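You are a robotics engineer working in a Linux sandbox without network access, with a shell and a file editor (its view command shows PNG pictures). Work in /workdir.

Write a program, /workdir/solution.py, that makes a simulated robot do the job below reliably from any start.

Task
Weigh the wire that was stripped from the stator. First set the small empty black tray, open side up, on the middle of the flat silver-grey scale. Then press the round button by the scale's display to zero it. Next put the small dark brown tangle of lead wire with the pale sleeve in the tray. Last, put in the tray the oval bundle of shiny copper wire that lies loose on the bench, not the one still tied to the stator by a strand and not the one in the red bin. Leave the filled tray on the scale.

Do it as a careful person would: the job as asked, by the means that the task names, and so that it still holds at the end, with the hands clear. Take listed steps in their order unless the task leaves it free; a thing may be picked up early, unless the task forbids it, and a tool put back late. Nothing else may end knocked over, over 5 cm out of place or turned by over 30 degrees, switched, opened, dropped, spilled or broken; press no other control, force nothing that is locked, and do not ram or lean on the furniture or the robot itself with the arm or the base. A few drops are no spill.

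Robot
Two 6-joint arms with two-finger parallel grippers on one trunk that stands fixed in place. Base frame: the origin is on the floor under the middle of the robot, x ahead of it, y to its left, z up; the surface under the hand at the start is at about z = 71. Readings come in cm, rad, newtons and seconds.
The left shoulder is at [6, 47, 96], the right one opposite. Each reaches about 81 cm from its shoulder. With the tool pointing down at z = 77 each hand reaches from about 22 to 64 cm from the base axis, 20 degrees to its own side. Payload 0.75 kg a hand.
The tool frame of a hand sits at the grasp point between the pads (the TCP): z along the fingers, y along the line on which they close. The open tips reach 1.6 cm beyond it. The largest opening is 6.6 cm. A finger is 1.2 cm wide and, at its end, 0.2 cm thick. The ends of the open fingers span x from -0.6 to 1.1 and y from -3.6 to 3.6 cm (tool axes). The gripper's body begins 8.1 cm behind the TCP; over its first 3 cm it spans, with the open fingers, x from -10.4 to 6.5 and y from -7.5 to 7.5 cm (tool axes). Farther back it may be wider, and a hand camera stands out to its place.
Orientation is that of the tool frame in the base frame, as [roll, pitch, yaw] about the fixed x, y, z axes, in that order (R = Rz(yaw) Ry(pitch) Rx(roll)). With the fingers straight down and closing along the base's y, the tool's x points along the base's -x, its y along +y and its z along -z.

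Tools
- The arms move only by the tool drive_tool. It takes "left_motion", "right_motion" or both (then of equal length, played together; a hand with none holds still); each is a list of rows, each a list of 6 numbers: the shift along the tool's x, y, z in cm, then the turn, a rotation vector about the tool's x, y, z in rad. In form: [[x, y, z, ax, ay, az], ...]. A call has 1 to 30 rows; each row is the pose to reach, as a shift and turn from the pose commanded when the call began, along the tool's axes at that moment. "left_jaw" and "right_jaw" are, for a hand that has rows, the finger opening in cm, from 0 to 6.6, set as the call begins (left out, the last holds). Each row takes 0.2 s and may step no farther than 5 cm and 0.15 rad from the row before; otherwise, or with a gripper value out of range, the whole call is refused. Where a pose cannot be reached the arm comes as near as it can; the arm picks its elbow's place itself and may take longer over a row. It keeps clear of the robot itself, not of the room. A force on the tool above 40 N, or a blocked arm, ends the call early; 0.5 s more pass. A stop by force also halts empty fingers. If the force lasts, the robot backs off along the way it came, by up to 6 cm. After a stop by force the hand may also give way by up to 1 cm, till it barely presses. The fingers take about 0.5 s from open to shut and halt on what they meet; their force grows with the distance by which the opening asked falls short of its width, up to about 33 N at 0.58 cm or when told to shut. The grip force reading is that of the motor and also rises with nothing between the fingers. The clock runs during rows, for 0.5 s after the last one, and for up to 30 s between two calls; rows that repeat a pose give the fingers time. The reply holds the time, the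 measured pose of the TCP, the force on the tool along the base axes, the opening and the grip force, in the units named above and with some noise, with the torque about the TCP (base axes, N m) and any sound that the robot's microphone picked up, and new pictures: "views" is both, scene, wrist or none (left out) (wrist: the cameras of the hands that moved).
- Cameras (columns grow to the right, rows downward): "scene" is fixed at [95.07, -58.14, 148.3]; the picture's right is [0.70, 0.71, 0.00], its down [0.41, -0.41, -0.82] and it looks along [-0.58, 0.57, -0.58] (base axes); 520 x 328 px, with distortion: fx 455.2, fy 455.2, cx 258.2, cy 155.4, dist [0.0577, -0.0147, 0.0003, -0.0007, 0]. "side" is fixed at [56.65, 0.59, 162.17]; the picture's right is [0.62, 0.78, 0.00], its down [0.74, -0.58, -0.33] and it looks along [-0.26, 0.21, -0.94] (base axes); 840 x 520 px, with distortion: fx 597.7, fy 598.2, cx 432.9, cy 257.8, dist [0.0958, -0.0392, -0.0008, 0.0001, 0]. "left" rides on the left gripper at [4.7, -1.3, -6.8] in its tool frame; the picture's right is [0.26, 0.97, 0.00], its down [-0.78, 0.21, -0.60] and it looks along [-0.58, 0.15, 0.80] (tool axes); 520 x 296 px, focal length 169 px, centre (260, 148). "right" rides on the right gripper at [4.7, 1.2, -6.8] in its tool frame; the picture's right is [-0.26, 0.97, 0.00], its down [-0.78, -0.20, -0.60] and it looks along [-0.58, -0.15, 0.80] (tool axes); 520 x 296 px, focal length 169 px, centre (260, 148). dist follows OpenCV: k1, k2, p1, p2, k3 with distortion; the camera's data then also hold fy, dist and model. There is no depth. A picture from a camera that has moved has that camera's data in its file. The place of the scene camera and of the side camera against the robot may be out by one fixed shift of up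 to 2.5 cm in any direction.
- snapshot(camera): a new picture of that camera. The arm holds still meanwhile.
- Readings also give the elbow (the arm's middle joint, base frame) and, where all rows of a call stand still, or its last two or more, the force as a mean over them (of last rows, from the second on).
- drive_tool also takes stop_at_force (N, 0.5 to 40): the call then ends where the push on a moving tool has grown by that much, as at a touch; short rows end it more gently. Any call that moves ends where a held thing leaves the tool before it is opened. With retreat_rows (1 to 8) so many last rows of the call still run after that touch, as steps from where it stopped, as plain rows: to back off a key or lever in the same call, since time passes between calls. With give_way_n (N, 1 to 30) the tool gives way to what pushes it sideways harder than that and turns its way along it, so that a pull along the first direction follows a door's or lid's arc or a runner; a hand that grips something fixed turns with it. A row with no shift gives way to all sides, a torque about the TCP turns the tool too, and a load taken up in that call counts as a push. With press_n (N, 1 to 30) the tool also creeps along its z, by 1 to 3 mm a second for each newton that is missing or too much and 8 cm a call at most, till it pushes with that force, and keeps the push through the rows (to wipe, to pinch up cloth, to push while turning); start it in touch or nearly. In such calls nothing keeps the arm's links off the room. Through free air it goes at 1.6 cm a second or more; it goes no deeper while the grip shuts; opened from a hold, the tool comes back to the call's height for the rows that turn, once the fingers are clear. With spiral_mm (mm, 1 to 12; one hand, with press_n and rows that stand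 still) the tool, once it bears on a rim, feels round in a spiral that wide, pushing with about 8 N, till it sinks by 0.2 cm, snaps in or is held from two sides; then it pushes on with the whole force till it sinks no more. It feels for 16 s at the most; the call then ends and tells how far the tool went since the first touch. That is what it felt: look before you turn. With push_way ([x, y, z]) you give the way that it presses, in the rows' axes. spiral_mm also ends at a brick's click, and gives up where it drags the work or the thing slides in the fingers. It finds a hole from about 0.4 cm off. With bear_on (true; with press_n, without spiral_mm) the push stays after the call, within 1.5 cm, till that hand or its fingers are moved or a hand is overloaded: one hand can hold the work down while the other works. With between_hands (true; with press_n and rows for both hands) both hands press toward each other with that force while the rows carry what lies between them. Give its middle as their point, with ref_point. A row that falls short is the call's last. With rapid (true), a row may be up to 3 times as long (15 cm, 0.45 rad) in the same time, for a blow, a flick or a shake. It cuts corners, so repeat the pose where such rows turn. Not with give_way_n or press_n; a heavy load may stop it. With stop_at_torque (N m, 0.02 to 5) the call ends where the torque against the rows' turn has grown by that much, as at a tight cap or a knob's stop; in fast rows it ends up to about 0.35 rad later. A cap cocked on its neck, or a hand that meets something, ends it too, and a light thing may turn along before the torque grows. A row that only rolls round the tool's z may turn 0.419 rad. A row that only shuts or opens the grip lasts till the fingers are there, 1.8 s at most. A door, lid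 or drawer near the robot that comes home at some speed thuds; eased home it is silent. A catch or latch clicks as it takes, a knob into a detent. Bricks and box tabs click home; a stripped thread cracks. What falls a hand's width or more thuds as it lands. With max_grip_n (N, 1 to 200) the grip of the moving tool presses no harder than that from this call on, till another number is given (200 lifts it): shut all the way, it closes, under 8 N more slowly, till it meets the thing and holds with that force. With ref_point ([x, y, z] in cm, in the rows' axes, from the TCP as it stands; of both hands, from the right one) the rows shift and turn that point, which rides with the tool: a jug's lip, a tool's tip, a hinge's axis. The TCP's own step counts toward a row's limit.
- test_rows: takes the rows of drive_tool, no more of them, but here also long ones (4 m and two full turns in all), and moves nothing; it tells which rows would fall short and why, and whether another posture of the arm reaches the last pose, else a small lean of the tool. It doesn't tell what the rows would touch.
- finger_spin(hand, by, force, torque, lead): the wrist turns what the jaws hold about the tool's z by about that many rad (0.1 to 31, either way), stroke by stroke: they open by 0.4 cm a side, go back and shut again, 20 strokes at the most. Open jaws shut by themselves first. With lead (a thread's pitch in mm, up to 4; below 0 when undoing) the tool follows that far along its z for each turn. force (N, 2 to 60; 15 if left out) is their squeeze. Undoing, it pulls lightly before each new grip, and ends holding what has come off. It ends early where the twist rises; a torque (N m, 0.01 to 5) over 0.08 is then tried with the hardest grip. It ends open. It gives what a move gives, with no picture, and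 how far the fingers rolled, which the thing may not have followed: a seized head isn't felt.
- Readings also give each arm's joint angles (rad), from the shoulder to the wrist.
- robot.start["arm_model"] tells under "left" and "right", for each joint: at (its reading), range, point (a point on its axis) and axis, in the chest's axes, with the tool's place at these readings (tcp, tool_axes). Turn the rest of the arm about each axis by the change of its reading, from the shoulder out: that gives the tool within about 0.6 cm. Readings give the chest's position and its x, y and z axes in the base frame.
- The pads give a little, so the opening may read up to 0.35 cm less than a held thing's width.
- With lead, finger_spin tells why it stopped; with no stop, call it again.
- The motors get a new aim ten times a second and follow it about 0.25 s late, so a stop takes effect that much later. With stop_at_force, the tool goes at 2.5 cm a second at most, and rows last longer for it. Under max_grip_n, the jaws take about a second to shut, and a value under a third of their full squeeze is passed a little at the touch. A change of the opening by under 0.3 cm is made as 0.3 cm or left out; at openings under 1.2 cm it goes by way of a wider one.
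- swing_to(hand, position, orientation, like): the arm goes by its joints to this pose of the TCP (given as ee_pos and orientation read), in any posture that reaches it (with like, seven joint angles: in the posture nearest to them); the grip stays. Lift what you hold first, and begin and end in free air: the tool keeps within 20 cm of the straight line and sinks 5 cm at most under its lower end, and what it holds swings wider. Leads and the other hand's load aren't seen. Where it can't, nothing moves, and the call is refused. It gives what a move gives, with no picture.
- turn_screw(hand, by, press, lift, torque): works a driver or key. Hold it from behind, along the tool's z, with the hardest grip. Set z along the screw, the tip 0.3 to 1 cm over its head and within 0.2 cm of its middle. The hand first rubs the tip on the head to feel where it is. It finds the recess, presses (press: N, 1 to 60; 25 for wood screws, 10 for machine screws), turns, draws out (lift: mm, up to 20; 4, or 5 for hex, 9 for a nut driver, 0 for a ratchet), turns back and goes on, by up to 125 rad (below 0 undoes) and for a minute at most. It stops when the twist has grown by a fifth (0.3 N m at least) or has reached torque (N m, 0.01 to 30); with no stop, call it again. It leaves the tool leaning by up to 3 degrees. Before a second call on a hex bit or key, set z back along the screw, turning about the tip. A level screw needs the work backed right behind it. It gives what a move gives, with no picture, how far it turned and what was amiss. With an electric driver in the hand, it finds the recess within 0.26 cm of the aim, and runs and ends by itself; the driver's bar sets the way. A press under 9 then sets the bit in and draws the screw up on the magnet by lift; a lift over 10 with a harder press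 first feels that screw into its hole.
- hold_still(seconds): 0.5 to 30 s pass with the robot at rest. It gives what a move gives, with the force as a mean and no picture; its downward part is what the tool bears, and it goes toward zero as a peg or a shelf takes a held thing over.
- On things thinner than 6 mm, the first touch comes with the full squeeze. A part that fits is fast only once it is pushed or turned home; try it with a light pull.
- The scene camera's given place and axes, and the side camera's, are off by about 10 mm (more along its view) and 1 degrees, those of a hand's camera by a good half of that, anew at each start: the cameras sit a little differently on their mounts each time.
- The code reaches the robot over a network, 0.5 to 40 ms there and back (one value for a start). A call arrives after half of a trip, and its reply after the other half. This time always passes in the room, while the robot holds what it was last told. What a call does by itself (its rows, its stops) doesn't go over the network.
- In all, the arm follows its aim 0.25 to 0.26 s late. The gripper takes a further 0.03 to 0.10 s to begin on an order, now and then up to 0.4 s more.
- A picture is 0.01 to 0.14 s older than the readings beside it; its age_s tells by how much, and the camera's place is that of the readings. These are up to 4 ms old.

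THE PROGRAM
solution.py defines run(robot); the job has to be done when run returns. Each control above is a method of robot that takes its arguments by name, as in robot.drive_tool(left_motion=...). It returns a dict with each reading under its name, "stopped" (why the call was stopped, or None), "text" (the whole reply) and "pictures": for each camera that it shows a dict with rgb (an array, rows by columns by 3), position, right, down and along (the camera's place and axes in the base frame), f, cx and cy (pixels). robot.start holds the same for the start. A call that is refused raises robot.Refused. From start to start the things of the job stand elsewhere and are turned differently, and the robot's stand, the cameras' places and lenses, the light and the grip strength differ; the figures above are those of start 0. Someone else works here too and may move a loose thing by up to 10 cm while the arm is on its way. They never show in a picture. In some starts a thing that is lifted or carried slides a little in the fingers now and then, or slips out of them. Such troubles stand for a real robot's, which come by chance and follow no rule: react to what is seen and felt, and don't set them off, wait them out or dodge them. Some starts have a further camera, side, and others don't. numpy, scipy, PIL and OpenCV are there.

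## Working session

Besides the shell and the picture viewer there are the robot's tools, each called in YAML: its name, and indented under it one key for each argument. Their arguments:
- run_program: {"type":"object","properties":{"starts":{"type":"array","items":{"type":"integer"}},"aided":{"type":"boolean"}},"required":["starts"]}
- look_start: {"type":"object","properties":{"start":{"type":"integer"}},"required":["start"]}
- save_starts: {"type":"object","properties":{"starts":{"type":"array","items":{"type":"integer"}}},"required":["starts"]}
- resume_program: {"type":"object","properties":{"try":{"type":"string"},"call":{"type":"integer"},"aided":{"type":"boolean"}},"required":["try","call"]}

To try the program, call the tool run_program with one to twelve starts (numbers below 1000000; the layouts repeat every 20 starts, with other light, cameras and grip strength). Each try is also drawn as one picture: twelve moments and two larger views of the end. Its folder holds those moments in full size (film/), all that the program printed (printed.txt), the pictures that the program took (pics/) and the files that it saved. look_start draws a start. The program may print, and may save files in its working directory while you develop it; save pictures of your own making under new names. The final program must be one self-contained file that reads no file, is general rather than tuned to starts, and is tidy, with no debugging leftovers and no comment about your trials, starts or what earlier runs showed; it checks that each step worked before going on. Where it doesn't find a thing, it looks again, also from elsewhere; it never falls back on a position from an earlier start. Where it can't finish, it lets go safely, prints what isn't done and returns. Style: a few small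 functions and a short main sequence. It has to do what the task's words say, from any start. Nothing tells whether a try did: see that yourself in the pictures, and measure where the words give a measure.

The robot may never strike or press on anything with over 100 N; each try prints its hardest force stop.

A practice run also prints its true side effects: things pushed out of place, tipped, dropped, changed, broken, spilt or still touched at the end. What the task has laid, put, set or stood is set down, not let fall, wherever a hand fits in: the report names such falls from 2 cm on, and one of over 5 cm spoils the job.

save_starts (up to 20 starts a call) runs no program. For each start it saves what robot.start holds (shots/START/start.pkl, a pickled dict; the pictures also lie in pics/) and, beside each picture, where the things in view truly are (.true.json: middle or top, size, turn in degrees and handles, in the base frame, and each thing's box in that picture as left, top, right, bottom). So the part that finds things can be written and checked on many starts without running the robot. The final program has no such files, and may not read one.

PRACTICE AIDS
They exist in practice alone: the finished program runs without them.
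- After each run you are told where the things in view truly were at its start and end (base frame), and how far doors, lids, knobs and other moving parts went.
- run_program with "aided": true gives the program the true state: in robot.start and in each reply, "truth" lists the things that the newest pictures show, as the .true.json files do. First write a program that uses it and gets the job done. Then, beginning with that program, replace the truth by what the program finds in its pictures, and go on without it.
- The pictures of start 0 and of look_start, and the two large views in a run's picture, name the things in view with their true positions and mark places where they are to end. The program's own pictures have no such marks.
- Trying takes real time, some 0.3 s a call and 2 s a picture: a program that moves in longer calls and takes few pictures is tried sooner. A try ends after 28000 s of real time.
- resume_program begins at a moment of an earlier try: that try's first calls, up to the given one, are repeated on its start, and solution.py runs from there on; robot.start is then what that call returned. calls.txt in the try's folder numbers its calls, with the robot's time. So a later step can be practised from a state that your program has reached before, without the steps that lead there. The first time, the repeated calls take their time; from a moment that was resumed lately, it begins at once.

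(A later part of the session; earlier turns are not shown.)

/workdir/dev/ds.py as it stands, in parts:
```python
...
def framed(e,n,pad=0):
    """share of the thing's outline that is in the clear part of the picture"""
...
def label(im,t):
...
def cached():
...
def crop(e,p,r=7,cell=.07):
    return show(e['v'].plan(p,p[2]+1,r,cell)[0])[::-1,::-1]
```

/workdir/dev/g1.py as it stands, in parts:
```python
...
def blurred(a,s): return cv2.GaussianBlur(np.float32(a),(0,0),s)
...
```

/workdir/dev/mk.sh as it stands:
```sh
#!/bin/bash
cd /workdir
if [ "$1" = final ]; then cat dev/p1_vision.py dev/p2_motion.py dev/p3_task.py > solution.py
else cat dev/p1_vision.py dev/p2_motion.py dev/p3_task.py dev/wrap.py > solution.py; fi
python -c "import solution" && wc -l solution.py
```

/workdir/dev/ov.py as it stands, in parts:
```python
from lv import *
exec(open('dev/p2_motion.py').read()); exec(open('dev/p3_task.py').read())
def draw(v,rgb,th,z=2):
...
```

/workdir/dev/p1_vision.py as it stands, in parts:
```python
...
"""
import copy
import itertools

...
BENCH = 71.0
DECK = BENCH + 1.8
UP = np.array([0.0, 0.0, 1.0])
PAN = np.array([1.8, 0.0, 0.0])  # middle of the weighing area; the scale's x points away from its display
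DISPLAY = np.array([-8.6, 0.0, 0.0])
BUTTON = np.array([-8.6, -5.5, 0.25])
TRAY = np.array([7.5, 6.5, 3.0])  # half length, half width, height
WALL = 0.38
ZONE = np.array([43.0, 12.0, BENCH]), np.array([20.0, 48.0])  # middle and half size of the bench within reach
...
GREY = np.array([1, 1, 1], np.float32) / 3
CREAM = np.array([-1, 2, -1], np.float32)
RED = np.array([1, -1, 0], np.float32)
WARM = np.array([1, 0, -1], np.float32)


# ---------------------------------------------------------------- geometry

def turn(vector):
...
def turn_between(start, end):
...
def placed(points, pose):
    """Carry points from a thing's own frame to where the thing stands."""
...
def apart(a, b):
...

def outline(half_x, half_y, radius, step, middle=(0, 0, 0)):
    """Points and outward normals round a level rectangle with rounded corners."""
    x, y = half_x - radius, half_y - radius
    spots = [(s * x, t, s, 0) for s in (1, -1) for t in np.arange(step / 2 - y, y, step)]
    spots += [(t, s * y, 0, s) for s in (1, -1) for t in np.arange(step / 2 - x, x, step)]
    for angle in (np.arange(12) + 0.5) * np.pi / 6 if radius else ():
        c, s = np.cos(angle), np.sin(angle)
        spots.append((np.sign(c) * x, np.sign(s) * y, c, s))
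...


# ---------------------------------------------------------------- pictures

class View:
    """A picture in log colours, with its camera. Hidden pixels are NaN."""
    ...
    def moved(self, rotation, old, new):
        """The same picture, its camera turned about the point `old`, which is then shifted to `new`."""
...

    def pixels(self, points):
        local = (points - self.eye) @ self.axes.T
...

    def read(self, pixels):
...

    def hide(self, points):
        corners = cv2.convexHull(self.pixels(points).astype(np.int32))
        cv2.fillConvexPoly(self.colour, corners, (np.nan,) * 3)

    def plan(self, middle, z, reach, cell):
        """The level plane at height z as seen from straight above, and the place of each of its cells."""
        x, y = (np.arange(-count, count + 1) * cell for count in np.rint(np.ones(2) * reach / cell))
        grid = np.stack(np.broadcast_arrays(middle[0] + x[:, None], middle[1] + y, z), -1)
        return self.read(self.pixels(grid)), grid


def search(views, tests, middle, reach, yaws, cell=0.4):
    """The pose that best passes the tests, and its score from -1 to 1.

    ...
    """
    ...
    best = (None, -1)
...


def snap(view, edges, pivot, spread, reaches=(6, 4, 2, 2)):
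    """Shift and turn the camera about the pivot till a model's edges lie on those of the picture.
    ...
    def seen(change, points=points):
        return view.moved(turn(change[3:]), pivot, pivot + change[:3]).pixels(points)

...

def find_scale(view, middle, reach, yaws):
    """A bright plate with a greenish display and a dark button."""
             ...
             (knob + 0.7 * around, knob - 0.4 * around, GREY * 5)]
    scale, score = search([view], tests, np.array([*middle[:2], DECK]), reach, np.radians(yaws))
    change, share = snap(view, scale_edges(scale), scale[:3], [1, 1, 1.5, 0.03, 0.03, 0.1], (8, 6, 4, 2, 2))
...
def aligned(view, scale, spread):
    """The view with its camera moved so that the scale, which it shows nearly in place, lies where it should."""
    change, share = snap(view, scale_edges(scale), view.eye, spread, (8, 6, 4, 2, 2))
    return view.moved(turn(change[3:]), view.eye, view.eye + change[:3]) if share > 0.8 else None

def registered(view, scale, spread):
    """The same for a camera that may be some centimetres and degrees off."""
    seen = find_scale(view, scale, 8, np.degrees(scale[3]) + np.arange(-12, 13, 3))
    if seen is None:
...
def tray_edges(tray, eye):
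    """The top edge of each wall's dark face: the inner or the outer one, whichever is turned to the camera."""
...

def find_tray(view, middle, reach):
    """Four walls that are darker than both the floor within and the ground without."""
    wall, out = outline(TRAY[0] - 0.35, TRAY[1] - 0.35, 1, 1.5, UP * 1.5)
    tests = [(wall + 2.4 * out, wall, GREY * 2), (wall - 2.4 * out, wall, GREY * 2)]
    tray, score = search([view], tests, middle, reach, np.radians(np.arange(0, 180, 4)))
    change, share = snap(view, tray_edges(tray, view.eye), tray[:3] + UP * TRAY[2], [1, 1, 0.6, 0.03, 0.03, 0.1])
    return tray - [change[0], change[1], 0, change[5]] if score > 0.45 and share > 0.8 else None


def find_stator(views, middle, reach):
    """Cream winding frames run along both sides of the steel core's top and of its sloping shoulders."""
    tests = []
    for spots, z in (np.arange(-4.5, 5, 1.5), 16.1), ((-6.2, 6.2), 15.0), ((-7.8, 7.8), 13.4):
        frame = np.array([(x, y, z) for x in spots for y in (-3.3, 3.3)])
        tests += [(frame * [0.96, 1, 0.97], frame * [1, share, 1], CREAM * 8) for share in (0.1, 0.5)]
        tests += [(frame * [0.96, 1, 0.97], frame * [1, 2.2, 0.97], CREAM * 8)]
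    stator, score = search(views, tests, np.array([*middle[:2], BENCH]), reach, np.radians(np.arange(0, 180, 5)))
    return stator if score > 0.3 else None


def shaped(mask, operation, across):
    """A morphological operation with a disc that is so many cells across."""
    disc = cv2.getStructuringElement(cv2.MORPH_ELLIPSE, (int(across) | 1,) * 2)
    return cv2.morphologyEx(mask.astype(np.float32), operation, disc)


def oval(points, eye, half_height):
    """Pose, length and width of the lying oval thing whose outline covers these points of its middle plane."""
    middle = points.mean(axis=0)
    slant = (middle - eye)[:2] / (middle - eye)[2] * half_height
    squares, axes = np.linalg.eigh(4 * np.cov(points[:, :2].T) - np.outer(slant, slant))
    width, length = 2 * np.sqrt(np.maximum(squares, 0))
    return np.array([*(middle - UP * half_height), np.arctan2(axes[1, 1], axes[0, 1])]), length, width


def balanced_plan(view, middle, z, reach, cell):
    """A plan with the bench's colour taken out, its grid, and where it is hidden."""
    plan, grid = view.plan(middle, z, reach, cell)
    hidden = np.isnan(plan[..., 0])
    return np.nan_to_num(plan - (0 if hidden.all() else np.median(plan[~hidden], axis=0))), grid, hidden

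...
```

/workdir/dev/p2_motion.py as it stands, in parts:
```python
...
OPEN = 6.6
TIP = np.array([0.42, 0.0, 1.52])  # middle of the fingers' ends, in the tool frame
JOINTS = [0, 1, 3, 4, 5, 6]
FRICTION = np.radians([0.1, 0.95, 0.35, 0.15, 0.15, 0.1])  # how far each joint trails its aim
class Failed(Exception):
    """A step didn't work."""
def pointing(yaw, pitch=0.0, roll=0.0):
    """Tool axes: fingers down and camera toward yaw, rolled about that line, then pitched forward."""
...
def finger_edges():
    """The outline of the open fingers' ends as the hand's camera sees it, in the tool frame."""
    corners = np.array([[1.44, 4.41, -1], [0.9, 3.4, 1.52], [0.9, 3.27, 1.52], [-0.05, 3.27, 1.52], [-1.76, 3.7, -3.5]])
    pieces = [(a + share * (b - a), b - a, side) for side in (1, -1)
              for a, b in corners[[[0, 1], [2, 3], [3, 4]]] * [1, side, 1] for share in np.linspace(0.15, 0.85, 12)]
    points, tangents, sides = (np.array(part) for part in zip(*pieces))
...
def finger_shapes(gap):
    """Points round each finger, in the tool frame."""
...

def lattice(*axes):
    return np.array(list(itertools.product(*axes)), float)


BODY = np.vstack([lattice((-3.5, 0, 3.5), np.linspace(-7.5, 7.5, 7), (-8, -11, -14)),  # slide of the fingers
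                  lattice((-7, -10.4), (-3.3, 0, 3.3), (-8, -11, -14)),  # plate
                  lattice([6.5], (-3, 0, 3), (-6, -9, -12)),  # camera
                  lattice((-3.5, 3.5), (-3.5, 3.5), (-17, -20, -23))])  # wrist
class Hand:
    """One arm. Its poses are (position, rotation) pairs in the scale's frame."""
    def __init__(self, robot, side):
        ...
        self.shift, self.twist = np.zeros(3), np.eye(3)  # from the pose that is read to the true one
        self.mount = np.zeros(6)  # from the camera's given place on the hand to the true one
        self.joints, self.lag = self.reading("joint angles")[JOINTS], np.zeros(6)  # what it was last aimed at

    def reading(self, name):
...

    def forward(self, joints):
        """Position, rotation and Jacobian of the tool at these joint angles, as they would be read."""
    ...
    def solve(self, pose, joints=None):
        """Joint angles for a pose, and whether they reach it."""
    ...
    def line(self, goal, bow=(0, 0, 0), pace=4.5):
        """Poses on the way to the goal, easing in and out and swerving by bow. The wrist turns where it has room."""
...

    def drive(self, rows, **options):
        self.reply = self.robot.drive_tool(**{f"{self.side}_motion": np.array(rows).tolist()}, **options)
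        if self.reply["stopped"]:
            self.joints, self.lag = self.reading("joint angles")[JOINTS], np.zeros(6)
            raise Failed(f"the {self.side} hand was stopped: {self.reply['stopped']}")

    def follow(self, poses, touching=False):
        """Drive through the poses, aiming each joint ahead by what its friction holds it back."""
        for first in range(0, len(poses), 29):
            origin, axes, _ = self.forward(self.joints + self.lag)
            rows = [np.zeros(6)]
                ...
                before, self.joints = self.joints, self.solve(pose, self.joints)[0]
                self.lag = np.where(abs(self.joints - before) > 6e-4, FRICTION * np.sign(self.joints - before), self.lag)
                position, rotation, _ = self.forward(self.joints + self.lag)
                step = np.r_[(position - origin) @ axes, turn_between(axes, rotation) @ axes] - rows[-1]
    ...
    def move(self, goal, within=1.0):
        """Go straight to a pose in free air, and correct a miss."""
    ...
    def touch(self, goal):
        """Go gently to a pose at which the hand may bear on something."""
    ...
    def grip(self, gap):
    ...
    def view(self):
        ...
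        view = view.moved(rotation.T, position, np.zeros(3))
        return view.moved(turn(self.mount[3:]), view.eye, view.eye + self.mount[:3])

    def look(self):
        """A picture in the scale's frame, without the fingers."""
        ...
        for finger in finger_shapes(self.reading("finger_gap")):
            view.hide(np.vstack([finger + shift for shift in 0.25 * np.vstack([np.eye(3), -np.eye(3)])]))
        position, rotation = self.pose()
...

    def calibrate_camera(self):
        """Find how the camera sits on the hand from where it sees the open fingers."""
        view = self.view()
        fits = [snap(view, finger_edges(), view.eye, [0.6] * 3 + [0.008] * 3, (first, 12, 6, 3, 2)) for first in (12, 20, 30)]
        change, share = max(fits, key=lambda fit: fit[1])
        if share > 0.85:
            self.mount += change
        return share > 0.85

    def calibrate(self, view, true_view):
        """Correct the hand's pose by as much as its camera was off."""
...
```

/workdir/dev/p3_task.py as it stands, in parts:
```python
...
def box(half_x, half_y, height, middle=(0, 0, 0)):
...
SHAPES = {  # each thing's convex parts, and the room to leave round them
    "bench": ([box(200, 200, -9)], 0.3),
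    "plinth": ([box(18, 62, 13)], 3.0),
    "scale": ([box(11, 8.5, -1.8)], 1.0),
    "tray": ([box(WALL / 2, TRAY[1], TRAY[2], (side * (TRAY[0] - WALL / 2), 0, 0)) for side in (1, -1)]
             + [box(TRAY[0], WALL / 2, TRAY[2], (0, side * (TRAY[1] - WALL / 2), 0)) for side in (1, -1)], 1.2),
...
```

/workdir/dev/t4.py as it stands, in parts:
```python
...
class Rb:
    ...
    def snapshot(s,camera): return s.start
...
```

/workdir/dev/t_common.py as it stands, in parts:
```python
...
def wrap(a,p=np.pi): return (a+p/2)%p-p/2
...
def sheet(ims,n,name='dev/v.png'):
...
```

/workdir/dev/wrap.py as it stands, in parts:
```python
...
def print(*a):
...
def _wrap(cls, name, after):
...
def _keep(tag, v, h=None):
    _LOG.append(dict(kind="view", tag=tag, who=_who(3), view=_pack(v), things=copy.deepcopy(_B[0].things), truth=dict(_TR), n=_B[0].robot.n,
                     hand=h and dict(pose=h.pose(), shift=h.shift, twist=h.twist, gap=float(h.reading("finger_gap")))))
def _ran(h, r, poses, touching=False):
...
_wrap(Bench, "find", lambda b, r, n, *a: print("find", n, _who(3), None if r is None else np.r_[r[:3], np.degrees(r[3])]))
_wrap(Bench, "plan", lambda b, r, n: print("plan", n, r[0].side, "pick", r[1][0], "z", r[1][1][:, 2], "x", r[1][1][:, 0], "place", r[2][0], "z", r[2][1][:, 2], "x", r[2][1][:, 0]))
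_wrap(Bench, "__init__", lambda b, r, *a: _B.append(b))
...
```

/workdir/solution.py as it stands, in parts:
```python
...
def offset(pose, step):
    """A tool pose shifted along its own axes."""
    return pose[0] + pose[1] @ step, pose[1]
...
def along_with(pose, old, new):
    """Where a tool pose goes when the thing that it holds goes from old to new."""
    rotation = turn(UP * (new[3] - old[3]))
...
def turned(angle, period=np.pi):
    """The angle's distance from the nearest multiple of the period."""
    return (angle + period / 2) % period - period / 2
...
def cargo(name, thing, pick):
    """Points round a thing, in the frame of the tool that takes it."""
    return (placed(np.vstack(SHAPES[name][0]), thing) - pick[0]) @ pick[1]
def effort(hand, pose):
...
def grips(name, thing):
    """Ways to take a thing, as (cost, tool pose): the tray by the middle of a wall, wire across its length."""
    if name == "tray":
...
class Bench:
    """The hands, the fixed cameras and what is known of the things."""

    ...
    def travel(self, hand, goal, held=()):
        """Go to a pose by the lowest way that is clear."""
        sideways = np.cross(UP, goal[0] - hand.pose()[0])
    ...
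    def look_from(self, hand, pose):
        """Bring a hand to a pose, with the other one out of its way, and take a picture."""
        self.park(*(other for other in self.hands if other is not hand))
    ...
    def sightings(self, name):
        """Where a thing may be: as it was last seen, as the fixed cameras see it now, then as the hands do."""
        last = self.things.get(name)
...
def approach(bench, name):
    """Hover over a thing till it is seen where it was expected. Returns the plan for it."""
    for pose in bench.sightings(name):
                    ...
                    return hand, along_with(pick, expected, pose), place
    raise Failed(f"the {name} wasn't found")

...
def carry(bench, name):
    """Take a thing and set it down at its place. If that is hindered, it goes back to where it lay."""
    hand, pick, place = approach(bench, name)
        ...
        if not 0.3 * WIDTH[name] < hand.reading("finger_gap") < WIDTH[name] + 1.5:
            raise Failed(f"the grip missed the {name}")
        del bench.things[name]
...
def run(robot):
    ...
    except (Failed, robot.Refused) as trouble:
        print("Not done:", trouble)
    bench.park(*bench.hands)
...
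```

```bash
cd /workdir; cp dev/p1_vision.py dev/old_p1.txt; cp dev/p2_motion.py dev/old_p2.txt; cp dev/p3_task.py dev/old_p3.txt; python - <<'E'
s=open('dev/p1_vision.py').read()
a=s.index('def find_tray(')
s=s[:a]+'''def find_tray(view, middle, reach):
    """Four walls that are darker than both the floor within and the ground without."""
    wall, out = outline(TRAY[0] - 0.35, TRAY[1] - 0.35, 1, 1.5, UP * 1.5)
    tests = [(wall + 2.4 * out, wall, GREY * 2), (wall - 2.4 * out, wall, GREY * 2)]
    tray, score = search(view, tests, middle, reach, range(0, 180, 4))
    edges, rim = tray_edges(tray, view.eye), tray[:3] + UP * TRAY[2]
    fits = [snap(view, edges, rim, [1, 1, 0.6, 0.03, 0.03, 0.1], (first, 6, 4, 2, 2)) for first in (6, 12, 20)]
    change, share = max(fits, key=lambda fit: fit[1] - 0.04 * abs(fit[0][2]))
    return tray - [change[0], change[1], 0, change[5]] if score > 0.35 and share > 0.82 else None


def find_stator(view, middle, reach):
    """An upright ring whose two cream winding frames stand out from its steel core and from the bench."""
    tests, hub = [], 8 * UP
    for x, z in (1.6, 7.3), (5.0, 6.7), (7.5, 4.5), (8.2, 1.5), (8.2, -1.5), (7.5, -4.5), (5.0, -6.7), (1.6, -7.3):
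        frame = lattice((-x, x), (-3.8, 3.8), [z])
        tests.append((hub + frame, hub + frame * [1.35, 1, 1.35], YELLOW * 8 + GREY * 2))
        tests += [(hub + frame, hub + frame * [1.1, share, 1.1], YELLOW * 12) for share in (0.1, 0.45) if z > 0]
    view = copy.copy(view)
    view.colour = blurred(view.colour, 1)
    stator, score = search(view, tests, middle, reach, range(0, 180, 6), cell=0.6)
    return stator if score > 0.38 else None


def oval(points, eye, half_height):
    """Pose, length and width of the lying oval thing whose outline covers these points of its middle plane."""
    middle = points.mean(axis=0)
    slant = (middle - eye)[:2] / (middle - eye)[2] * half_height
    squares, axes = np.linalg.eigh(4 * np.cov(points[:, :2].T, bias=True) - np.outer(slant, slant))
    width, length = 2 * np.sqrt(np.maximum(squares, 0))
    return np.array([*(middle - UP * half_height), np.arctan2(axes[1, 1], axes[0, 1])]), length, width


def balanced_plan(view, middle, reach):
    """A plan with the bench's colour taken out, its grid, and where it is hidden."""
    plan, grid = view.plan(middle, reach, CELL)
    hidden = np.isnan(plan[..., 0])
    return np.nan_to_num(plan - (0 if hidden.all() else np.median(plan[~hidden], axis=0))), grid, hidden


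def copper(plan):
    mask = (plan @ RED > 0.25) & (plan @ WARM > 0.45) & (plan @ CREAM < -0.1)
    return shaped(shaped(mask, cv2.MORPH_CLOSE, 1.2), cv2.MORPH_OPEN, 2) > 0


def find_bundle(view, middle, reach):
    """The loose bundle is a copper oval of 10 by 5 cm; the ball that hangs on the stator is a third smaller."""
    plan, grid, hidden = balanced_plan(view, middle + 2.3 * UP, reach + 6)
    labels, count = ndimage.label(copper(plan))
    cut = set(labels[ndimage.binary_dilation(hidden, border_value=1)])
    ovals = [oval(grid[labels == k], view.eye, 2.3) for k in range(1, count + 1) if k not in cut]
    return next((pose for pose, length, width in ovals if 9.1 < length < 13 and 45 < length * width < 80), None)


def wire_and_sleeve(plan):
    """How much each cell looks like the tangle's dark maroon wire, and whether it is of a short pale sleeve."""
    grey, cream = blurred(plan @ GREY, 0.12 / CELL), blurred(plan @ CREAM, 0.25 / CELL)
    ground = cv2.resize(ndimage.median_filter(cream[::5, ::5], 11), cream.shape[::-1])
    maroon = np.minimum(ground, 0.03) - cream
    wire = np.clip(np.minimum(maroon / 0.1, shaped(grey, cv2.MORPH_BLACKHAT, 4) / 0.45), 0, 1)
    labels, _ = ndimage.label(shaped(shaped(grey, cv2.MORPH_TOPHAT, 2) > 0.3, cv2.MORPH_OPEN, 0.6))
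    area = np.bincount(labels.ravel())[labels] * CELL ** 2
    return wire, (labels > 0) & (0.8 < area) & (area < 5.2) & (maroon < 0.03)


def find_tangle(view, middle, reach):
    """The tangle is a small patch of wire together with the sleeve that it touches, if that isn't underneath."""
    plan, grid, hidden = balanced_plan(view, middle + 1.3 * UP, reach + 4)
    free = shaped(copper(plan) | hidden, cv2.MORPH_DILATE, 1.3) == 0
    wire, sleeve = (part * free for part in wire_and_sleeve(plan))
    likeness = blurred(wire, 0.6 / CELL) * (0.5 + 0.5 * shaped(blurred(sleeve, 0.4 / CELL), cv2.MORPH_DILATE, 5))
    seed = np.unravel_index(likeness.argmax(), likeness.shape)
    near = np.linalg.norm(grid - grid[seed], axis=2) < 3.8
    labels, _ = ndimage.label(shaped(near & ((wire > 0.4) | sleeve), cv2.MORPH_CLOSE, 0.9))
    if likeness[seed] < 0.38 or not labels[seed]:
        return None
    pose, length, width = oval(grid[labels == labels[seed]], view.eye, 1.3)
    return pose if 2.8 < length < 7.5 and 1.4 < width < 5 else None


def shows_zero(view, scale):
    """Whether the display's text is as short as "0 g"; the tray's weight takes twice the width."""
    display, _ = view.moved(turn(-UP * scale[3]), scale[:3], np.zeros(3)).plan(DISPLAY, np.array([0.8, 2.8]), 0.05)
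    ink = (display @ GREY).min(axis=0)
    columns = np.flatnonzero(ink < (ink.min() + np.median(display @ GREY)) / 2)
    return columns.size > 0 and 2.1 < 0.05 * np.ptp(columns) < 2.95
'''
s=s.replace('''WARM = np.array([1, 0, -1], np.float32)
''','''WARM = np.array([1, 0, -1], np.float32)
YELLOW = np.array([-0.5, 1.5, -1], np.float32)
CELL = 0.15  # of the plans in which wire is looked for
''')
s=s.replace('''def outline(half_x''','''def lattice(*axes):
    return np.array(list(itertools.product(*axes)), float)


def outline(half_x''')
s=s.replace('''    def plan(self, middle, z, reach, cell):
        """The level plane at height z as seen from straight above, and the place of each of its cells."""''','''    def plan(self, middle, reach, cell):
        """The level plane round a point as seen from straight above, and the place of each of its cells."""''').replace("middle[1] + y, z), -1)","middle[1] + y, middle[2]), -1)")
a=s.index('def search('); b=s.index('def snap(')
s=s[:a]+'''def blurred(image, cells):
    return cv2.GaussianBlur(image.astype(np.float32), (0, 0), cells)


def shaped(image, operation, across):
    """A morphological operation on a plan, with a disc that is so many cm across."""
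    disc = cv2.getStructuringElement(cv2.MORPH_ELLIPSE, (int(across / CELL) | 1,) * 2)
    return cv2.morphologyEx(image.astype(np.float32), operation, disc)


def search(view, tests, middle, reach, degrees, cell=0.4):
    """The pose that best passes the tests, and its score from -1 to 1.

    A test is (points, others, mix): in that mix of colours, each point is to be higher than its partner.
    """
    size, margin = 2 * np.rint(np.ones(2) * reach / cell).astype(int) + 1, round(15 / cell)
    layers = [[view.plan(middle + UP * side[0, 2], reach + margin * cell, cell)[0] @ mix for side in sides]
              for *sides, mix in tests]
    best = (None, -np.inf)
    for yaw in np.radians(degrees):
        total = np.zeros(size, np.float32)
        for (*sides, _), (first, second) in zip(tests, layers):
            high, low = (np.rint((side @ turn(UP * yaw).T)[:, :2] / cell).astype(int) + margin for side in sides)
            for (i, j), (k, m) in zip(high, low):
                step = first[i:i + size[0], j:j + size[1]] - second[k:k + size[0], m:m + size[1]]
                total += np.clip(cv2.patchNaNs(step, 0), -1, 1)
        total /= sum(len(test[0]) for test in tests)
        if total.max() > best[1]:
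            shift = (np.array(np.unravel_index(total.argmax(), total.shape)) - size // 2) * cell
            best = (np.array([*(middle[:2] + shift), middle[2], yaw]), total.max())
    return best


'''+s[b:]
s=s.replace("def find_scale(view, middle, reach, yaws):","def find_scale(view, middle, reach, degrees=range(0, 360, 5)):").replace("search([view], tests, np.array([*middle[:2], DECK]), reach, np.radians(yaws))","search(view, tests, middle, reach, degrees)").replace("seen = find_scale(view, scale, 8,","seen = find_scale(view, scale[:3], 8,")
open('dev/p1_vision.py','w').write(s)
t=open('dev/p2_motion.py').read()
t=t.replace('''def lattice(*axes):
    return np.array(list(itertools.product(*axes)), float)


''','')
open('dev/p2_motion.py','w').write(t)
d=open('dev/ds.py').read().replace("plan(p,p[2]+1,r,cell)","plan(p[:3]+UP,r,cell)"); open('dev/ds.py','w').write(d)
E
cat > dev/all1.py <<'E'
from ds import *
R={};ims=[];Z=[]
def note(name,kind,e,p,T,expect,tol):
    out='none' if p is None else 'hit' if T is not None and apart(p,T)<tol else 'false'
    R.setdefault((name,kind),[]).append(out)
    if out=='false': ims.append(label(crop(e,p),f"{e['run'][9:]} {e['k']} {name} {kind}"))
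    elif out=='none' and expect: ims.append(label(crop(e,T),f"{e['run'][9:]} {e['k']} miss {name[:3]} {kind}"))
for e in cached():
    if e['hand'] and e['hand']['gap']<6: continue
    if e['hand'] and e['who'].startswith('survey') and e['k']<4: continue
    st=np.array([*placed((-12.7, 22.6, -1.8), e['scale']), e['scale'][3] + np.radians(-53)])
    if e['hand'] and 'tare' in e['who']:
        v=copy.copy(e['v']); v.colour=v.colour.copy(); v.hide(placed(box(*TRAY) * [1.04, 1.04, 1.1], e['T']['tray']))
        Z.append(int(shows_zero(aligned(v,e['scale'],[0.7, 0.7, 0.7, 0.02, 0.02, 0.02]),e['scale'])))
    for name,f in (('tray',find_tray),('bundle',find_bundle),('tangle',find_tangle)):
        if name=='tangle': e['v'].hide(placed(SHAPES['stator'][0][0],st))
        T=e['T'].get(name)
        if T is None: continue
        z=71 if T[2]<72.5 else DECK+(name!='tray')*WALL; fr=framed(e,name)
        if not e['hand']: note(name,'zone',e,f(e['v'],*ZONE),T,fr>.99,4.5); continue
        if fr>.95 and apart(e['v'].eye,T)<18: note(name,'near',e,f(e['v'],np.array([T[0]+1,T[1]-1,z]),10),T,True,2.2)
        elif name!='tray' or fr<.1:
            m=e['hand']['pose'][0].copy(); m[2]=71; note(name,'sweep',e,f(e['v'],m,18),T,False,4.5)
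for k in sorted(R): print(k,{o:R[k].count(o) for o in set(R[k])})
print(Z); sheet(ims[:48],8)
E
time python dev/all1.py
```

```text
('bundle', 'near') {'hit': 37, 'none': 3}
('bundle', 'sweep') {'hit': 1, 'none': 133}
('bundle', 'zone') {'hit': 56}
('tangle', 'near') {'hit': 50}
('tangle', 'sweep') {'false': 5, 'hit': 6, 'none': 113}
('tangle', 'zone') {'false': 1, 'hit': 55}
('tray', 'near') {'hit': 31}
('tray', 'sweep') {'none': 23}
('tray', 'zone') {'false': 1, 'hit': 55}
[0, 1, 0, 1, 0, 1, 0, 1, 0, 1, 0, 1, 0, 1, 0, 1, 0, 1, 0, 1, 0, 1, 0, 1, 0, 1, 0, 1, 0, 1, 0, 1]
real	0m33.974s
user	0m33.546s
sys	0m0.877s
```

View /workdir/dev/v.png

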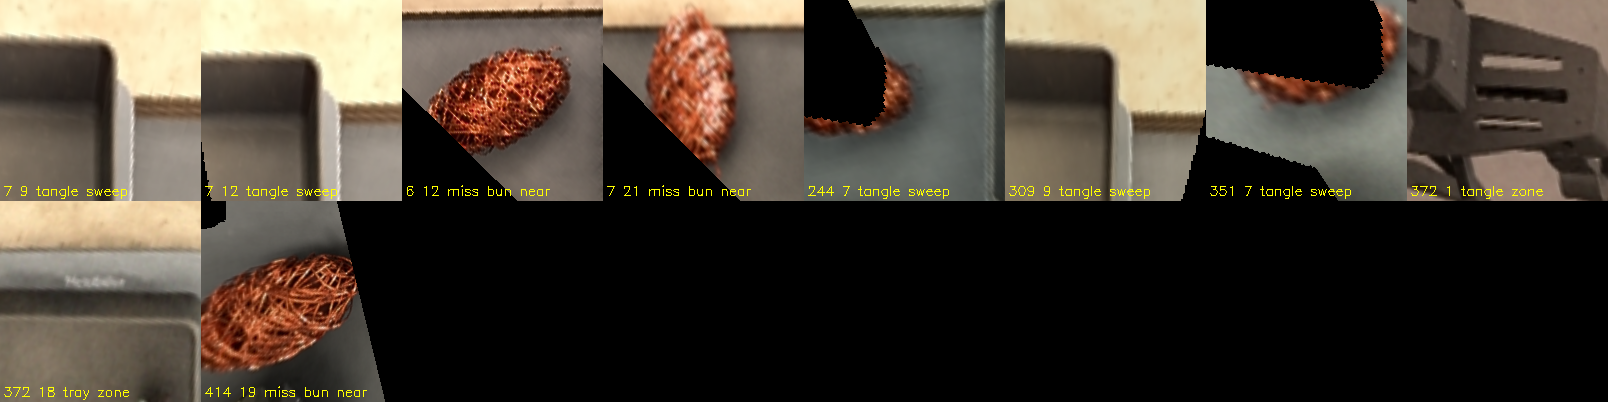

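```bash
cd /workdir; python - <<'E'
s=open('dev/p1_vision.py').read()
old=s[s.index('    maroon = np.minimum(ground'):s.index('    labels, _ = ndimage.label(shaped(shaped(grey')]
s=s.replace(old,'''    maroon, dark = np.minimum(ground, 0.03) - cream, shaped(grey, cv2.MORPH_BLACKHAT, 4)
    wire = np.clip(np.min([maroon / 0.1, dark / 0.45, (0.6 - blurred(plan @ WARM, 0.2 / CELL)) / 0.2], axis=0), 0, 1)
''')
open('dev/p1_vision.py','w').write(s)
t=open('dev/p2_motion.py').read()
t=t.replace('''    corners = np.array([[1.44, 4.41, -1], [0.9, 3.4, 1.52], [0.9, 3.27, 1.52], [-0.05, 3.27, 1.52], [-1.76, 3.7, -3.5]])
''','''    corners = np.array([[1.44, 4.41, -1], [0.9, 3.4, 1.52], [0.9, 3.27, 1.52],
                        [-0.05, 3.27, 1.52], [-1.76, 3.7, -3.5]])
''')
t=t.replace('''                self.lag = np.where(abs(self.joints - before) > 6e-4, FRICTION * np.sign(self.joints - before), self.lag)
''','''                change = self.joints - before
                self.lag = np.where(abs(change) > 6e-4, FRICTION * np.sign(change), self.lag)
''')
t=t.replace('''        fits = [snap(view, finger_edges(), view.eye, [0.6] * 3 + [0.008] * 3, (first, 12, 6, 3, 2)) for first in (12, 20, 30)]
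''','''        spread = [0.6, 0.6, 0.6, 0.008, 0.008, 0.008]
        fits = [snap(view, finger_edges(), view.eye, spread, (first, 12, 6, 3, 2)) for first in (12, 20, 30)]
''')
t=t.replace('''        if share > 0.85:
            self.mount += change
        return share > 0.85
''','''        if share > 0.85:
            self.mount = change
''')
t=t.replace('''        self.mount = np.zeros(6)  # from the camera's given place on the hand to the true one
''','''        self.mount = None  # from the camera's given place on the hand to the true one, once that is known
''')
t=t.replace('''        return view.moved(turn(self.mount[3:]), view.eye, view.eye + self.mount[:3])
''','''        return view if self.mount is None else view.nudged(self.mount, view.eye)
''')
t=t.replace('''    def drive(self, rows, **options):
        self.reply = self.robot.drive_tool(**{f"{self.side}_motion": np.array(rows).tolist()}, **options)
        if self.reply["stopped"]:
            self.joints, self.lag = self.reading("joint angles")[JOINTS], np.zeros(6)
            raise Failed(f"the {self.side} hand was stopped: {self.reply['stopped']}")
''','''    def drive(self, rows, **options):
        try:
            self.reply = self.robot.drive_tool(**{f"{self.side}_motion": np.array(rows).tolist()}, **options)
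            trouble = self.reply["stopped"]
        except self.robot.Refused as refusal:
            trouble = str(refusal)
        if trouble:
            self.joints, self.lag = self.reading("joint angles")[JOINTS], np.zeros(6)
            raise Failed(trouble)
''')
open('dev/p2_motion.py','w').write(t)
s=open('dev/p1_vision.py').read()
s=s.replace('''    def pixels(self, points):''','''    def nudged(self, change, pivot):
        """The same for a shift and a turn about the pivot, given as six numbers."""
        return self.moved(turn(change[3:]), pivot, pivot + change[:3])

    def pixels(self, points):''')
s=s.replace("return view.moved(turn(change[3:]), pivot, pivot + change[:3]).pixels(points)","return view.nudged(change, pivot).pixels(points)")
s=s.replace("return view.moved(turn(change[3:]), view.eye, view.eye + change[:3]) if share > 0.8 else None","return view.nudged(change, view.eye) if share > 0.8 else None")
open('dev/p1_vision.py','w').write(s)
E
cat > dev/p3_task.py <<'E'


# ---------------------------------------------------------------- planning

def box(half_x, half_y, height, middle=(0, 0, 0)):
    return lattice((-half_x, half_x), (-half_y, half_y), (0, height)) + middle


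def ovoid(half_x, half_y, height):
    ring = np.array([(half_x * np.cos(a), half_y * np.sin(a), 0) for a in np.arange(12) * np.pi / 6])
    return np.vstack([0.5 * ring, ring + UP * height / 2, 0.5 * ring + UP * height])


SHAPES = {  # each thing's convex parts, and the room to leave round them
    "bench": ([box(200, 200, -9)], 0.2),
    "plinth": ([box(18, 62, 13)], 3.0),
    "scale": ([box(11, 8.5, -1.8)], 1.0),
    "tray": ([box(WALL / 2, TRAY[1], TRAY[2], (side * (TRAY[0] - WALL / 2), 0, 0)) for side in (1, -1)]
             + [box(TRAY[0], WALL / 2, TRAY[2], (0, side * (TRAY[1] - WALL / 2), 0)) for side in (1, -1)], 1.2),
    "stator": ([np.vstack([box(9.1, 3.8, 8, 4 * UP), box(5.3, 5.6, 16.1)])], 3.0),
    "tangle": ([ovoid(2.4, 1.2, 2.3)], 1.2),
    "bundle": ([ovoid(5.05, 2.5, 4.6)], 1.2)}
FIND = {"scale": find_scale, "stator": find_stator, "tray": find_tray, "tangle": find_tangle, "bundle": find_bundle}

# How a thing is taken: its width in the grip, the opening before, the height of the fingertips over its foot, where
# the hand looks from (in its own axes, from the foot's middle) and how high over the scale the thing is carried.
Hold = collections.namedtuple("Hold", "width opening tips hover lift")
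HOLDS = {"tray": Hold(WALL, 3.6, 1.1, (3, 0, -20), 2.2),
         "tangle": Hold(2.4, 5.0, 0.4, (0, 0, -11), 4.7),
         "bundle": Hold(5.0, OPEN, 0.9, (2, 0, -13), 4.7)}


def offset(pose, step):
    """A tool pose shifted along its own axes."""
    return pose[0] + pose[1] @ step, pose[1]


def raised(pose, height):
    return pose[0] + UP * height, pose[1]


def along_with(pose, old, new):
    """Where a tool pose goes when the thing that it holds goes from old to new."""
    rotation = turn(UP * (new[3] - old[3]))
    return rotation @ (pose[0] - old[:3]) + new[:3], rotation @ pose[1]


def within(points, pose, half_size):
    return np.all(abs((points - pose[:3]) @ turn(UP * pose[3]))[..., :2] < half_size[:2])


def turned(angle, period=np.pi):
    """The angle's distance from the nearest multiple of the period."""
    return (angle + period / 2) % period - period / 2


def body(name, pose):
    return placed(np.vstack(SHAPES[name][0]), pose)


def cargo(name, thing, pick):
    """Points round a thing, in the frame of the tool that takes it."""
    return (body(name, thing) - pick[0]) @ pick[1]


def hand_shape(gap, held=()):
    return np.vstack([BODY, *finger_shapes(gap), *held])


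def hover(name, thing, pick):
    return offset((thing[:3], pick[1]), HOLDS[name].hover)


def grips(name, thing):
    """Ways to take a thing, as (cost, tool pose): the tray by the middle of a wall, wire across its length."""
    if name == "tray":
        ways = [(spot, yaw + flip, 0, 0) for flip in (0, np.pi) for side in (1, -1) for spot, yaw in
                (((0, side * (TRAY[1] - WALL / 2), 2), 0), ((side * (TRAY[0] - WALL / 2), 0, 2), np.pi / 2))]
    else:
        ways = [((0, 0, HOLDS[name].width / 2), flip, askew, roll)
                for flip, askew, roll in lattice((0, np.pi), (-0.3, 0, 0.3), (-0.4, -0.2, 0, 0.2, 0.4))]
    for (spot, yaw, askew, roll), pitch in itertools.product(ways, (-0.25, 0, 0.25, 0.5, 0.75)):
        rotation, middle = pointing(thing[3] + yaw + askew, pitch, roll), placed(spot, thing)
        lowest = 0.2 + abs(rotation[2, :2]) @ [0.5, HOLDS[name].opening / 2 - 0.5]
        tip = middle + rotation[:, 2] * (thing[2] + max(HOLDS[name].tips, lowest) - middle[2]) / rotation[2, 2]
        yield (pitch / 0.5) ** 2 + (roll / 0.25) ** 2 + (askew / 0.25) ** 2, (tip - rotation @ TIP, rotation)


def spots(name, things):
    """Places to set a thing down, as (cost, pose). The tangle goes to a corner, so that the bundle fits beside it."""
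    if name == "tray":
        pan = placed(PAN, things["scale"])
        return [(0.3 * (k % 2 == 0), np.array([*pan, things["scale"][3] + k * np.pi / 2])) for k in range(4)]
    places = lattice((-3.6, 3.6), (-2.8, 2.8)) if name == "tangle" else lattice((-2, -1, 0, 1, 2), (-1.3, 0, 1.3))
    return [(0, np.array([*placed((x, y, WALL), things["tray"]), things["tray"][3] + k * np.pi / 4]))
            for x, y in places for k in range(8)]


class Bench:
    """The hands, the fixed cameras and what is known of the things."""

    def __init__(self, robot):
        self.robot, self.hands = robot, [Hand(robot, side) for side in ("left", "right")]
        pictures = robot.start["pictures"]
        self.cameras = {camera: View(pictures[camera]) for camera in ("scene", "side") if camera in pictures}
        self.things = {"bench": np.array([0, 0, BENCH, 0]), "plinth": np.array([0, 0, BENCH, 0])}

    def ranked(self, options, shape, ignore=None, extra=0.0):
        """The options (cost, hand, poses) within reach, best first. It costs to bring the shape near things."""
        solids = [(ConvexHull(placed(part, pose)).equations, SHAPES[name][1] + extra)
                  for name, pose in self.things.items() if name != ignore for part in SHAPES[name][0]]
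        costed = []
        for cost, hand, poses in options:
            points = np.vstack([shape @ rotation.T + position for position, rotation in poses])
            for planes, room in solids:
                clear = (points @ planes[:, :3].T + planes[:, 3]).max(axis=1).min()
                cost += 2 * max(room - clear, 0) ** 2 + 20 * max(-clear, 0)
            costed.append((cost, hand, poses))
        for cost, hand, poses in sorted(costed, key=lambda option: option[0]):
            if all(hand.solve(pose)[1] for pose in poses):
                yield cost, hand, poses

    def best(self, options, shape, hands=None):
        """The hand and the poses of the best option (cost, poses), or None."""
        options = [(cost + hand.effort(poses[0]), hand, poses) for cost, poses in options for hand in hands or self.hands]
        return next((option[1:] for option in self.ranked(options, shape)), None)

    def plan(self, name, thing):
        """The hand, the grip and the pose for letting go that suit each other best, or None."""
        hold, least, best = HOLDS[name], np.inf, None
        picks = [(cost + hand.effort(pick), hand, [pick, hover(name, thing, pick)])
                 for cost, pick in grips(name, thing) for hand in self.hands]
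        for cost, hand, (pick, _) in itertools.islice(self.ranked(picks, hand_shape(hold.opening), name), 60):
            if cost >= least:
                break
            places = [(cost + extra, along_with(pick, thing, spot)) for extra, spot in spots(name, self.things)]
            places = [(total, hand, [place, raised(place, 5)]) for total, place in places]
            shape = hand_shape(hold.width + 1.2, () if name == "tray" else cargo(name, thing, pick))
            for total, _, (place, _) in itertools.islice(self.ranked(places, shape, name), 1):
                if total < least:
                    least, best = total, (hand, pick, place)
        return best

    def travel(self, hand, goal, held=()):
        """Go to a pose by the lowest way that is clear."""
        sideways = np.cross(UP, goal[0] - hand.pose()[0])
        sideways /= np.linalg.norm(sideways) + 1e-6
        bows = [side * sideways + up * UP for side in (0, -5, 5, -10, 10) for up in (0, 2, 5, 9, 14, 20)]
        options = [(np.linalg.norm(bow * [0.15, 0.15, 0.4]), hand, hand.line(goal, bow)) for bow in bows]
        ways = self.ranked(options, hand_shape(hand.reading("finger_gap"), held), extra=0.4)
        hand.follow(next(ways, options[0])[2])

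    def park(self, *hands):
        for hand in hands:
            home = np.array([hand.shoulder[0] + 27, 0.95 * hand.shoulder[1], BENCH + 31]) + hand.shift
            if np.linalg.norm(hand.pose()[0] - home) > 4:
                self.travel(hand, (home, pointing(0)))

    def look_from(self, hand, pose):
        """Bring a hand to a pose, with the other one out of its way, and take a picture."""
        self.park(*(other for other in self.hands if other is not hand))
        self.travel(hand, pose)
        if hand.reading("finger_gap") < OPEN - 0.5:
            hand.grip(OPEN)
        return hand.look()

    def look_at(self, point, hands=None):
        """A hand's picture of the place round a point, or None if that is out of reach."""
        options = [(4 * pitch, [offset((point[:3], pointing(yaw, pitch)), (7, 0, -23))])
                   for yaw, pitch in lattice(np.arange(12) * np.pi / 6, (0, 0.25, 0.5))]
        best = self.best(options, hand_shape(OPEN), hands)
        return best and self.look_from(best[0], *best[1])

    def picture(self, camera):
        view = View(self.robot.snapshot(camera=camera)["pictures"][camera])
        view.eye, view.axes = self.cameras[camera].eye, self.cameras[camera].axes
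        return view

    def support(self, name, place):
        """The height of what a thing at this place lies on. The scale's own pose is that of its deck."""
        if name in ("tangle", "bundle") and "tray" in self.things and within(place[:3], self.things["tray"], TRAY):
            return self.things["tray"][2] + WALL
        return DECK if name == "scale" or within(place[:3], self.things["scale"], (11, 8.5)) else BENCH

    def find(self, name, view, middle, reach):
        """The pose of a thing that a picture shows within reach of the middle, or None."""
        if view is None:
            return None
        if name == "tangle" and "stator" in self.things:
            view = view.without(body("stator", self.things["stator"]))
        height = self.support(name, middle) if np.max(reach) < 15 or name == "scale" else BENCH
        pose = FIND[name](view, np.array([*middle[:2], height]), reach)
        if pose is not None and self.support(name, pose) != height:
            pose = FIND[name](view, np.array([*pose[:2], self.support(name, pose)]), 6)
        return pose

    def sightings(self, name):
        """Where a thing may be: as it was last seen, as the fixed cameras see it now, then as the hands do."""
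        last = self.things.get(name)
        if last is not None:
            yield last
        self.park(*self.hands)
        middles = sorted(lattice((33, 49), range(-30, 60, 20), [BENCH]),
                         key=lambda middle: apart(middle, ZONE[0] if last is None else last))
        for pose in itertools.chain((self.find(name, self.picture(camera), *ZONE) for camera in self.cameras),
                                    (self.find(name, self.look_at(middle), middle, 18) for middle in middles)):
            if pose is not None:
                yield pose
        raise Failed(f"the {name} wasn't found")


# ---------------------------------------------------------------- the job

def calibrate(bench, hand):
    """Learn how a hand and its camera truly stand, from pictures of its fingers and of the scale."""
    scale = bench.things["scale"]
    for shift in (0, 0, 0), (-3, -4, 1), (-3, 4, 1), (3, 0, 2):
        view = bench.look_at(scale[:3] + shift, [hand])
        if view and hand.mount is None:
            view = hand.calibrate_camera() and hand.look()
        true_view = view and registered(view, scale, [2, 2, 2, 0.06, 0.06, 0.05])
        if true_view:
            hand.calibrate(view, true_view)
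            return
    raise Failed(f"the {hand.side} hand's camera couldn't be calibrated")


def survey(bench):
    """Find the scale, calibrate the hands and the fixed cameras against it, and find the other things."""
    for hand in bench.hands:
        hand.calibrate_camera()
    bench.things.pop("scale", None)
    scale = bench.things["scale"] = next(bench.sightings("scale"))
    for hand in bench.hands[::-1]:
        calibrate(bench, hand)
    bench.things["plinth"][:2] = bench.hands[0].shift[:2]
    bench.park(*bench.hands)
    for camera in bench.cameras:
        view = bench.picture(camera)
        view = bench.cameras[camera] = registered(view, scale, [2, 2, 2, 0.015, 0.015, 0.05]) or view
        for name in FIND:
            pose = None if name in bench.things else bench.find(name, view, *ZONE)
            if pose is not None:
                bench.things[name] = pose
    for pose in bench.sightings("stator"):
        pose = bench.find("stator", bench.look_at(pose[:3] + 12 * UP), pose, 10)
        if pose is not None:
            bench.things["stator"] = pose
            return


def approach(bench, name):
    """Hover over a thing till it is seen where it was expected. Returns the plan for it."""
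    for expected in bench.sightings(name):
        for _ in range(4):
            plan = bench.plan(name, expected)
            if plan is None:
                break
            hand, pick, place = plan
            bench.things[name] = expected
            pose = bench.find(name, bench.look_from(hand, hover(name, expected, pick)), expected, 10)
            if pose is None:
                break
            pose[3] = expected[3] + turned(pose[3] - expected[3])
            bench.things[name] = pose
            if apart(pose, expected) < 2 and abs(pose[3] - expected[3]) < 0.4:
                return hand, along_with(pick, expected, pose), place
            expected = pose


def holds(hand, name):
    return 0.3 * HOLDS[name].width < hand.reading("finger_gap") < HOLDS[name].width + 1.5


def set_down(bench, hand, pose, height, held):
    above = raised(pose, height - pose[0][2])
    bench.travel(hand, above, held)
    hand.move(above, within=0.3)
    hand.touch(raised(pose, -0.1))


def let_go(bench, hand, name, thing, pick):
    """Note where the thing that was taken with this grip should be now, open the fingers a little and rise."""
    position, rotation = hand.pose()
    rotation = rotation @ pick[1].T
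    place, yaw = rotation @ (thing[:3] - pick[0]) + position, np.arctan2(rotation[1, 0], rotation[0, 0])
    bench.things[name] = np.array([*place[:2], bench.support(name, place), thing[3] + yaw])
    hand.grip(max(hand.reading("finger_gap") + 1.2, 2))
    hand.move(raised(hand.pose(), 7), within=2)


def carry(bench, name, hand, pick, place):
    """Take a thing and set it down at its place. If that is hindered, it goes back to where it lay."""
    thing = bench.things[name]
    held, height = cargo(name, thing, pick), pick[0][2] - thing[2] + DECK + HOLDS[name].lift
    hand.grip(HOLDS[name].opening)
    hand.move(offset(pick, (0, 0, -5)), within=0.4)
    try:
        hand.touch(pick)
        hand.grip(0)
        if not holds(hand, name):
            raise Failed(f"the grip missed the {name}")
        del bench.things[name]
        hand.move(raised(pick, height - pick[0][2]))
        set_down(bench, hand, place, height, held)
    except Failed:
        if name not in bench.things and holds(hand, name):
            set_down(bench, hand, pick, height, held)
        raise
    finally:
        let_go(bench, hand, name, thing, pick)


def inspect(bench):
    """Look at the scale from above and note where the things on it are. Returns the names of those seen."""
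    pan = placed(PAN, bench.things["scale"])
    view = bench.look_at(pan)
    scale = bench.find("scale", view, pan, 12)
    if scale is not None and apart(scale, bench.things["scale"]) > 2.5:
        bench.things["scale"] = scale
    seen = []
    for name in HOLDS:
        pose = bench.find(name, view, pan, 10 if name == "tray" else 6)
        if pose is not None and apart(pose, bench.things.get(name, pose)) < 5:
            bench.things[name] = pose
            seen.append(name)
    if "tray" not in seen:
        approach(bench, "tray")
    return seen + ["tray"]


def in_place(things, name, slack=0.0):
    """Whether the tray stands square on the middle of the scale, or the wire lies inside the tray."""
    if name == "tray":
        return (apart(things["tray"], placed(PAN, things["scale"])) < 1.5 + slack
                and abs(turned(things["tray"][3] - things["scale"][3], np.pi / 2)) < 0.2 + 0.2 * slack)
    return within(0.8 * body(name, things[name]) + 0.2 * things[name][:3], things["tray"], TRAY + slack)


def put(bench, name):
    """Bring a thing to its place, and see that it is there."""
    plan = approach(bench, name)
    if not in_place(bench.things, name):
        carry(bench, name, *plan)
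        if name not in inspect(bench) or not in_place(bench.things, name):
            raise Failed(f"the {name} isn't seen at its place")


def keep(bench, *names):
    """Put back whichever of these things has been seen to leave its place."""
    for name in names:
        if not in_place(bench.things, name, slack=1):
            put(bench, name)


def view_display(bench, hand, pose):
    """A close picture of the scale's display and button, by which the hand is calibrated anew."""
    view = bench.look_from(hand, pose).without(placed(box(*TRAY) * [1.04, 1.04, 1.1], bench.things["tray"]))
    true_view = aligned(view, bench.things["scale"], [0.7, 0.7, 0.7, 0.02, 0.02, 0.02])
    if true_view is None:
        inspect(bench)
        raise Failed("the scale's button isn't seen")
    hand.calibrate(view, true_view)
    return true_view


def tare(bench):
    """Press the scale's button with the shut fingers till the display shows zero."""
    keep(bench, "tray")
    scale = bench.things["scale"]
    options = []
    for yaw, pitch in lattice(np.arange(-3, 4) * 0.3, (0, 0.25, 0.5)):
        press = offset((placed(BUTTON, scale), pointing(scale[3] + yaw, pitch)), -TIP)
        options.append(((pitch / 0.25) ** 2 + yaw ** 2, [press, offset(press, (0, 0, -8))]))
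    best = bench.best(options, hand_shape(0))
    if best is None:
        raise Failed("the scale's button is out of reach")
    hand, (press, above) = best
    view_display(bench, hand, above)
    for depth in 0.9, 1.3:
        hand.grip(0)
        hand.move(raised(press, 2), within=0.25)
        hand.touch(raised(press, -depth))
        hand.move(above)
        if shows_zero(view_display(bench, hand, above), scale):
            return
    raise Failed("the display doesn't show zero")


def persist(what, step, *arguments):
    """Try a step up to five times. Returns whether it worked."""
    for _ in range(5):
        try:
            step(*arguments)
            return True
        except Failed as trouble:
            print(f"Trouble with '{what}': {trouble}")
    return False


def run(robot):
    bench = Bench(robot)
    steps = [("find the scale and the stator", survey, bench),
             ("set the tray on the scale", put, bench, "tray"),
             ("zero the scale", tare, bench),
             ("put the tangle in the tray", put, bench, "tangle"),
             ("put the bundle in the tray", put, bench, "bundle"),
             ("leave the filled tray on the scale", keep, bench, *HOLDS)]
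    while steps and persist(*steps[0]):
        del steps[0]
    persist("clear the hands", bench.park, *bench.hands)
    print("Not done: " + "; ".join(step[0] for step in steps) if steps else "Done.")
E
python - <<'E'
s=open('/workdir/dev/p1_vision.py').read()
s=s.replace("import copy\n","import collections\nimport copy\n")
s=s.replace('''    def hide(self, points):
        corners = cv2.convexHull(self.pixels(points).astype(np.int32))
        cv2.fillConvexPoly(self.colour, corners, (np.nan,) * 3)
''','''    def without(self, points):
        """The same picture with the convex thing that has these corners hidden."""
        view = copy.copy(self)
        corners = cv2.convexHull(self.pixels(points).astype(np.int32))
        view.colour = cv2.fillConvexPoly(self.colour.copy(), corners, (np.nan,) * 3)
        return view
''')
open('/workdir/dev/p1_vision.py','w').write(s)
t=open('/workdir/dev/p2_motion.py').read()
t=t.replace('''            view.hide(np.vstack([finger + shift for shift in 0.25 * np.vstack([np.eye(3), -np.eye(3)])]))''','''            view = view.without(np.vstack([finger + shift for shift in 0.25 * np.vstack([np.eye(3), -np.eye(3)])]))''')
t=t.replace('''    def forward(self, joints):''','''    def effort(self, goal):
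        """A cost for going and turning to a pose."""
        position, rotation = self.pose()
        return apart(position, goal[0]) / 50 + np.linalg.norm(turn_between(rotation, goal[1])) / 4

    def forward(self, joints):''')
a=t.index('    def calibrate_camera'); b=t.index('    def calibrate(self')
t=t[:a]+'''    def calibrate_camera(self):
        """Find how the camera sits on the hand from where it sees the open fingers. Returns whether that is known."""
        if self.mount is None:
            view, spread = self.view(), [0.6, 0.6, 0.6, 0.008, 0.008, 0.008]
            fits = [snap(view, finger_edges(), view.eye, spread, (first, 12, 6, 3, 2)) for first in (12, 20, 30)]
            change, share = max(fits, key=lambda fit: fit[1])
            self.mount = change if share > 0.85 else None
        return self.mount is not None

'''+t[b:]
open('/workdir/dev/p2_motion.py','w').write(t)
w=open('/workdir/dev/wrap.py').read()
w=w.replace('''_wrap(Bench, "plan", lambda b, r, n: print(''','''_wrap(Bench, "plan", lambda b, r, n, *a: print("plan None") if r is None else print(''')
open('/workdir/dev/wrap.py','w').write(w)
a=open('/workdir/dev/all1.py').read().replace("v.hide(placed(box(*TRAY) * [1.04, 1.04, 1.1], e['T']['tray']))","v=v.without(placed(box(*TRAY) * [1.04, 1.04, 1.1], e['T']['tray']))").replace("e['v'].hide(","e['v']=e['v'].without(")
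open('/workdir/dev/all1.py','w').write(a)
E
dev/mk.sh; awk 'length>120{print FILENAME": "FNR}' dev/p[123]*.py; python dev/all1.py; python -m pyflakes solution.py 2>&1 | head
```

```text
966 solution.py
dev/p3_task.py: 125
('bundle', 'near') {'none': 3, 'hit': 37}
('bundle', 'sweep') {'none': 133, 'hit': 1}
('bundle', 'zone') {'hit': 56}
('tangle', 'near') {'hit': 50}
('tangle', 'sweep') {'none': 115, 'false': 3, 'hit': 6}
('tangle', 'zone') {'false': 1, 'hit': 55}
('tray', 'near') {'hit': 31}
('tray', 'sweep') {'none': 23}
('tray', 'zone') {'false': 1, 'hit': 55}
[0, 1, 0, 1, 0, 1, 0, 1, 0, 1, 0, 1, 0, 1, 0, 1, 0, 1, 0, 1, 0, 1, 0, 1, 0, 1, 0, 1, 0, 1, 0, 1]
python3.13: No module named pyflakes
```

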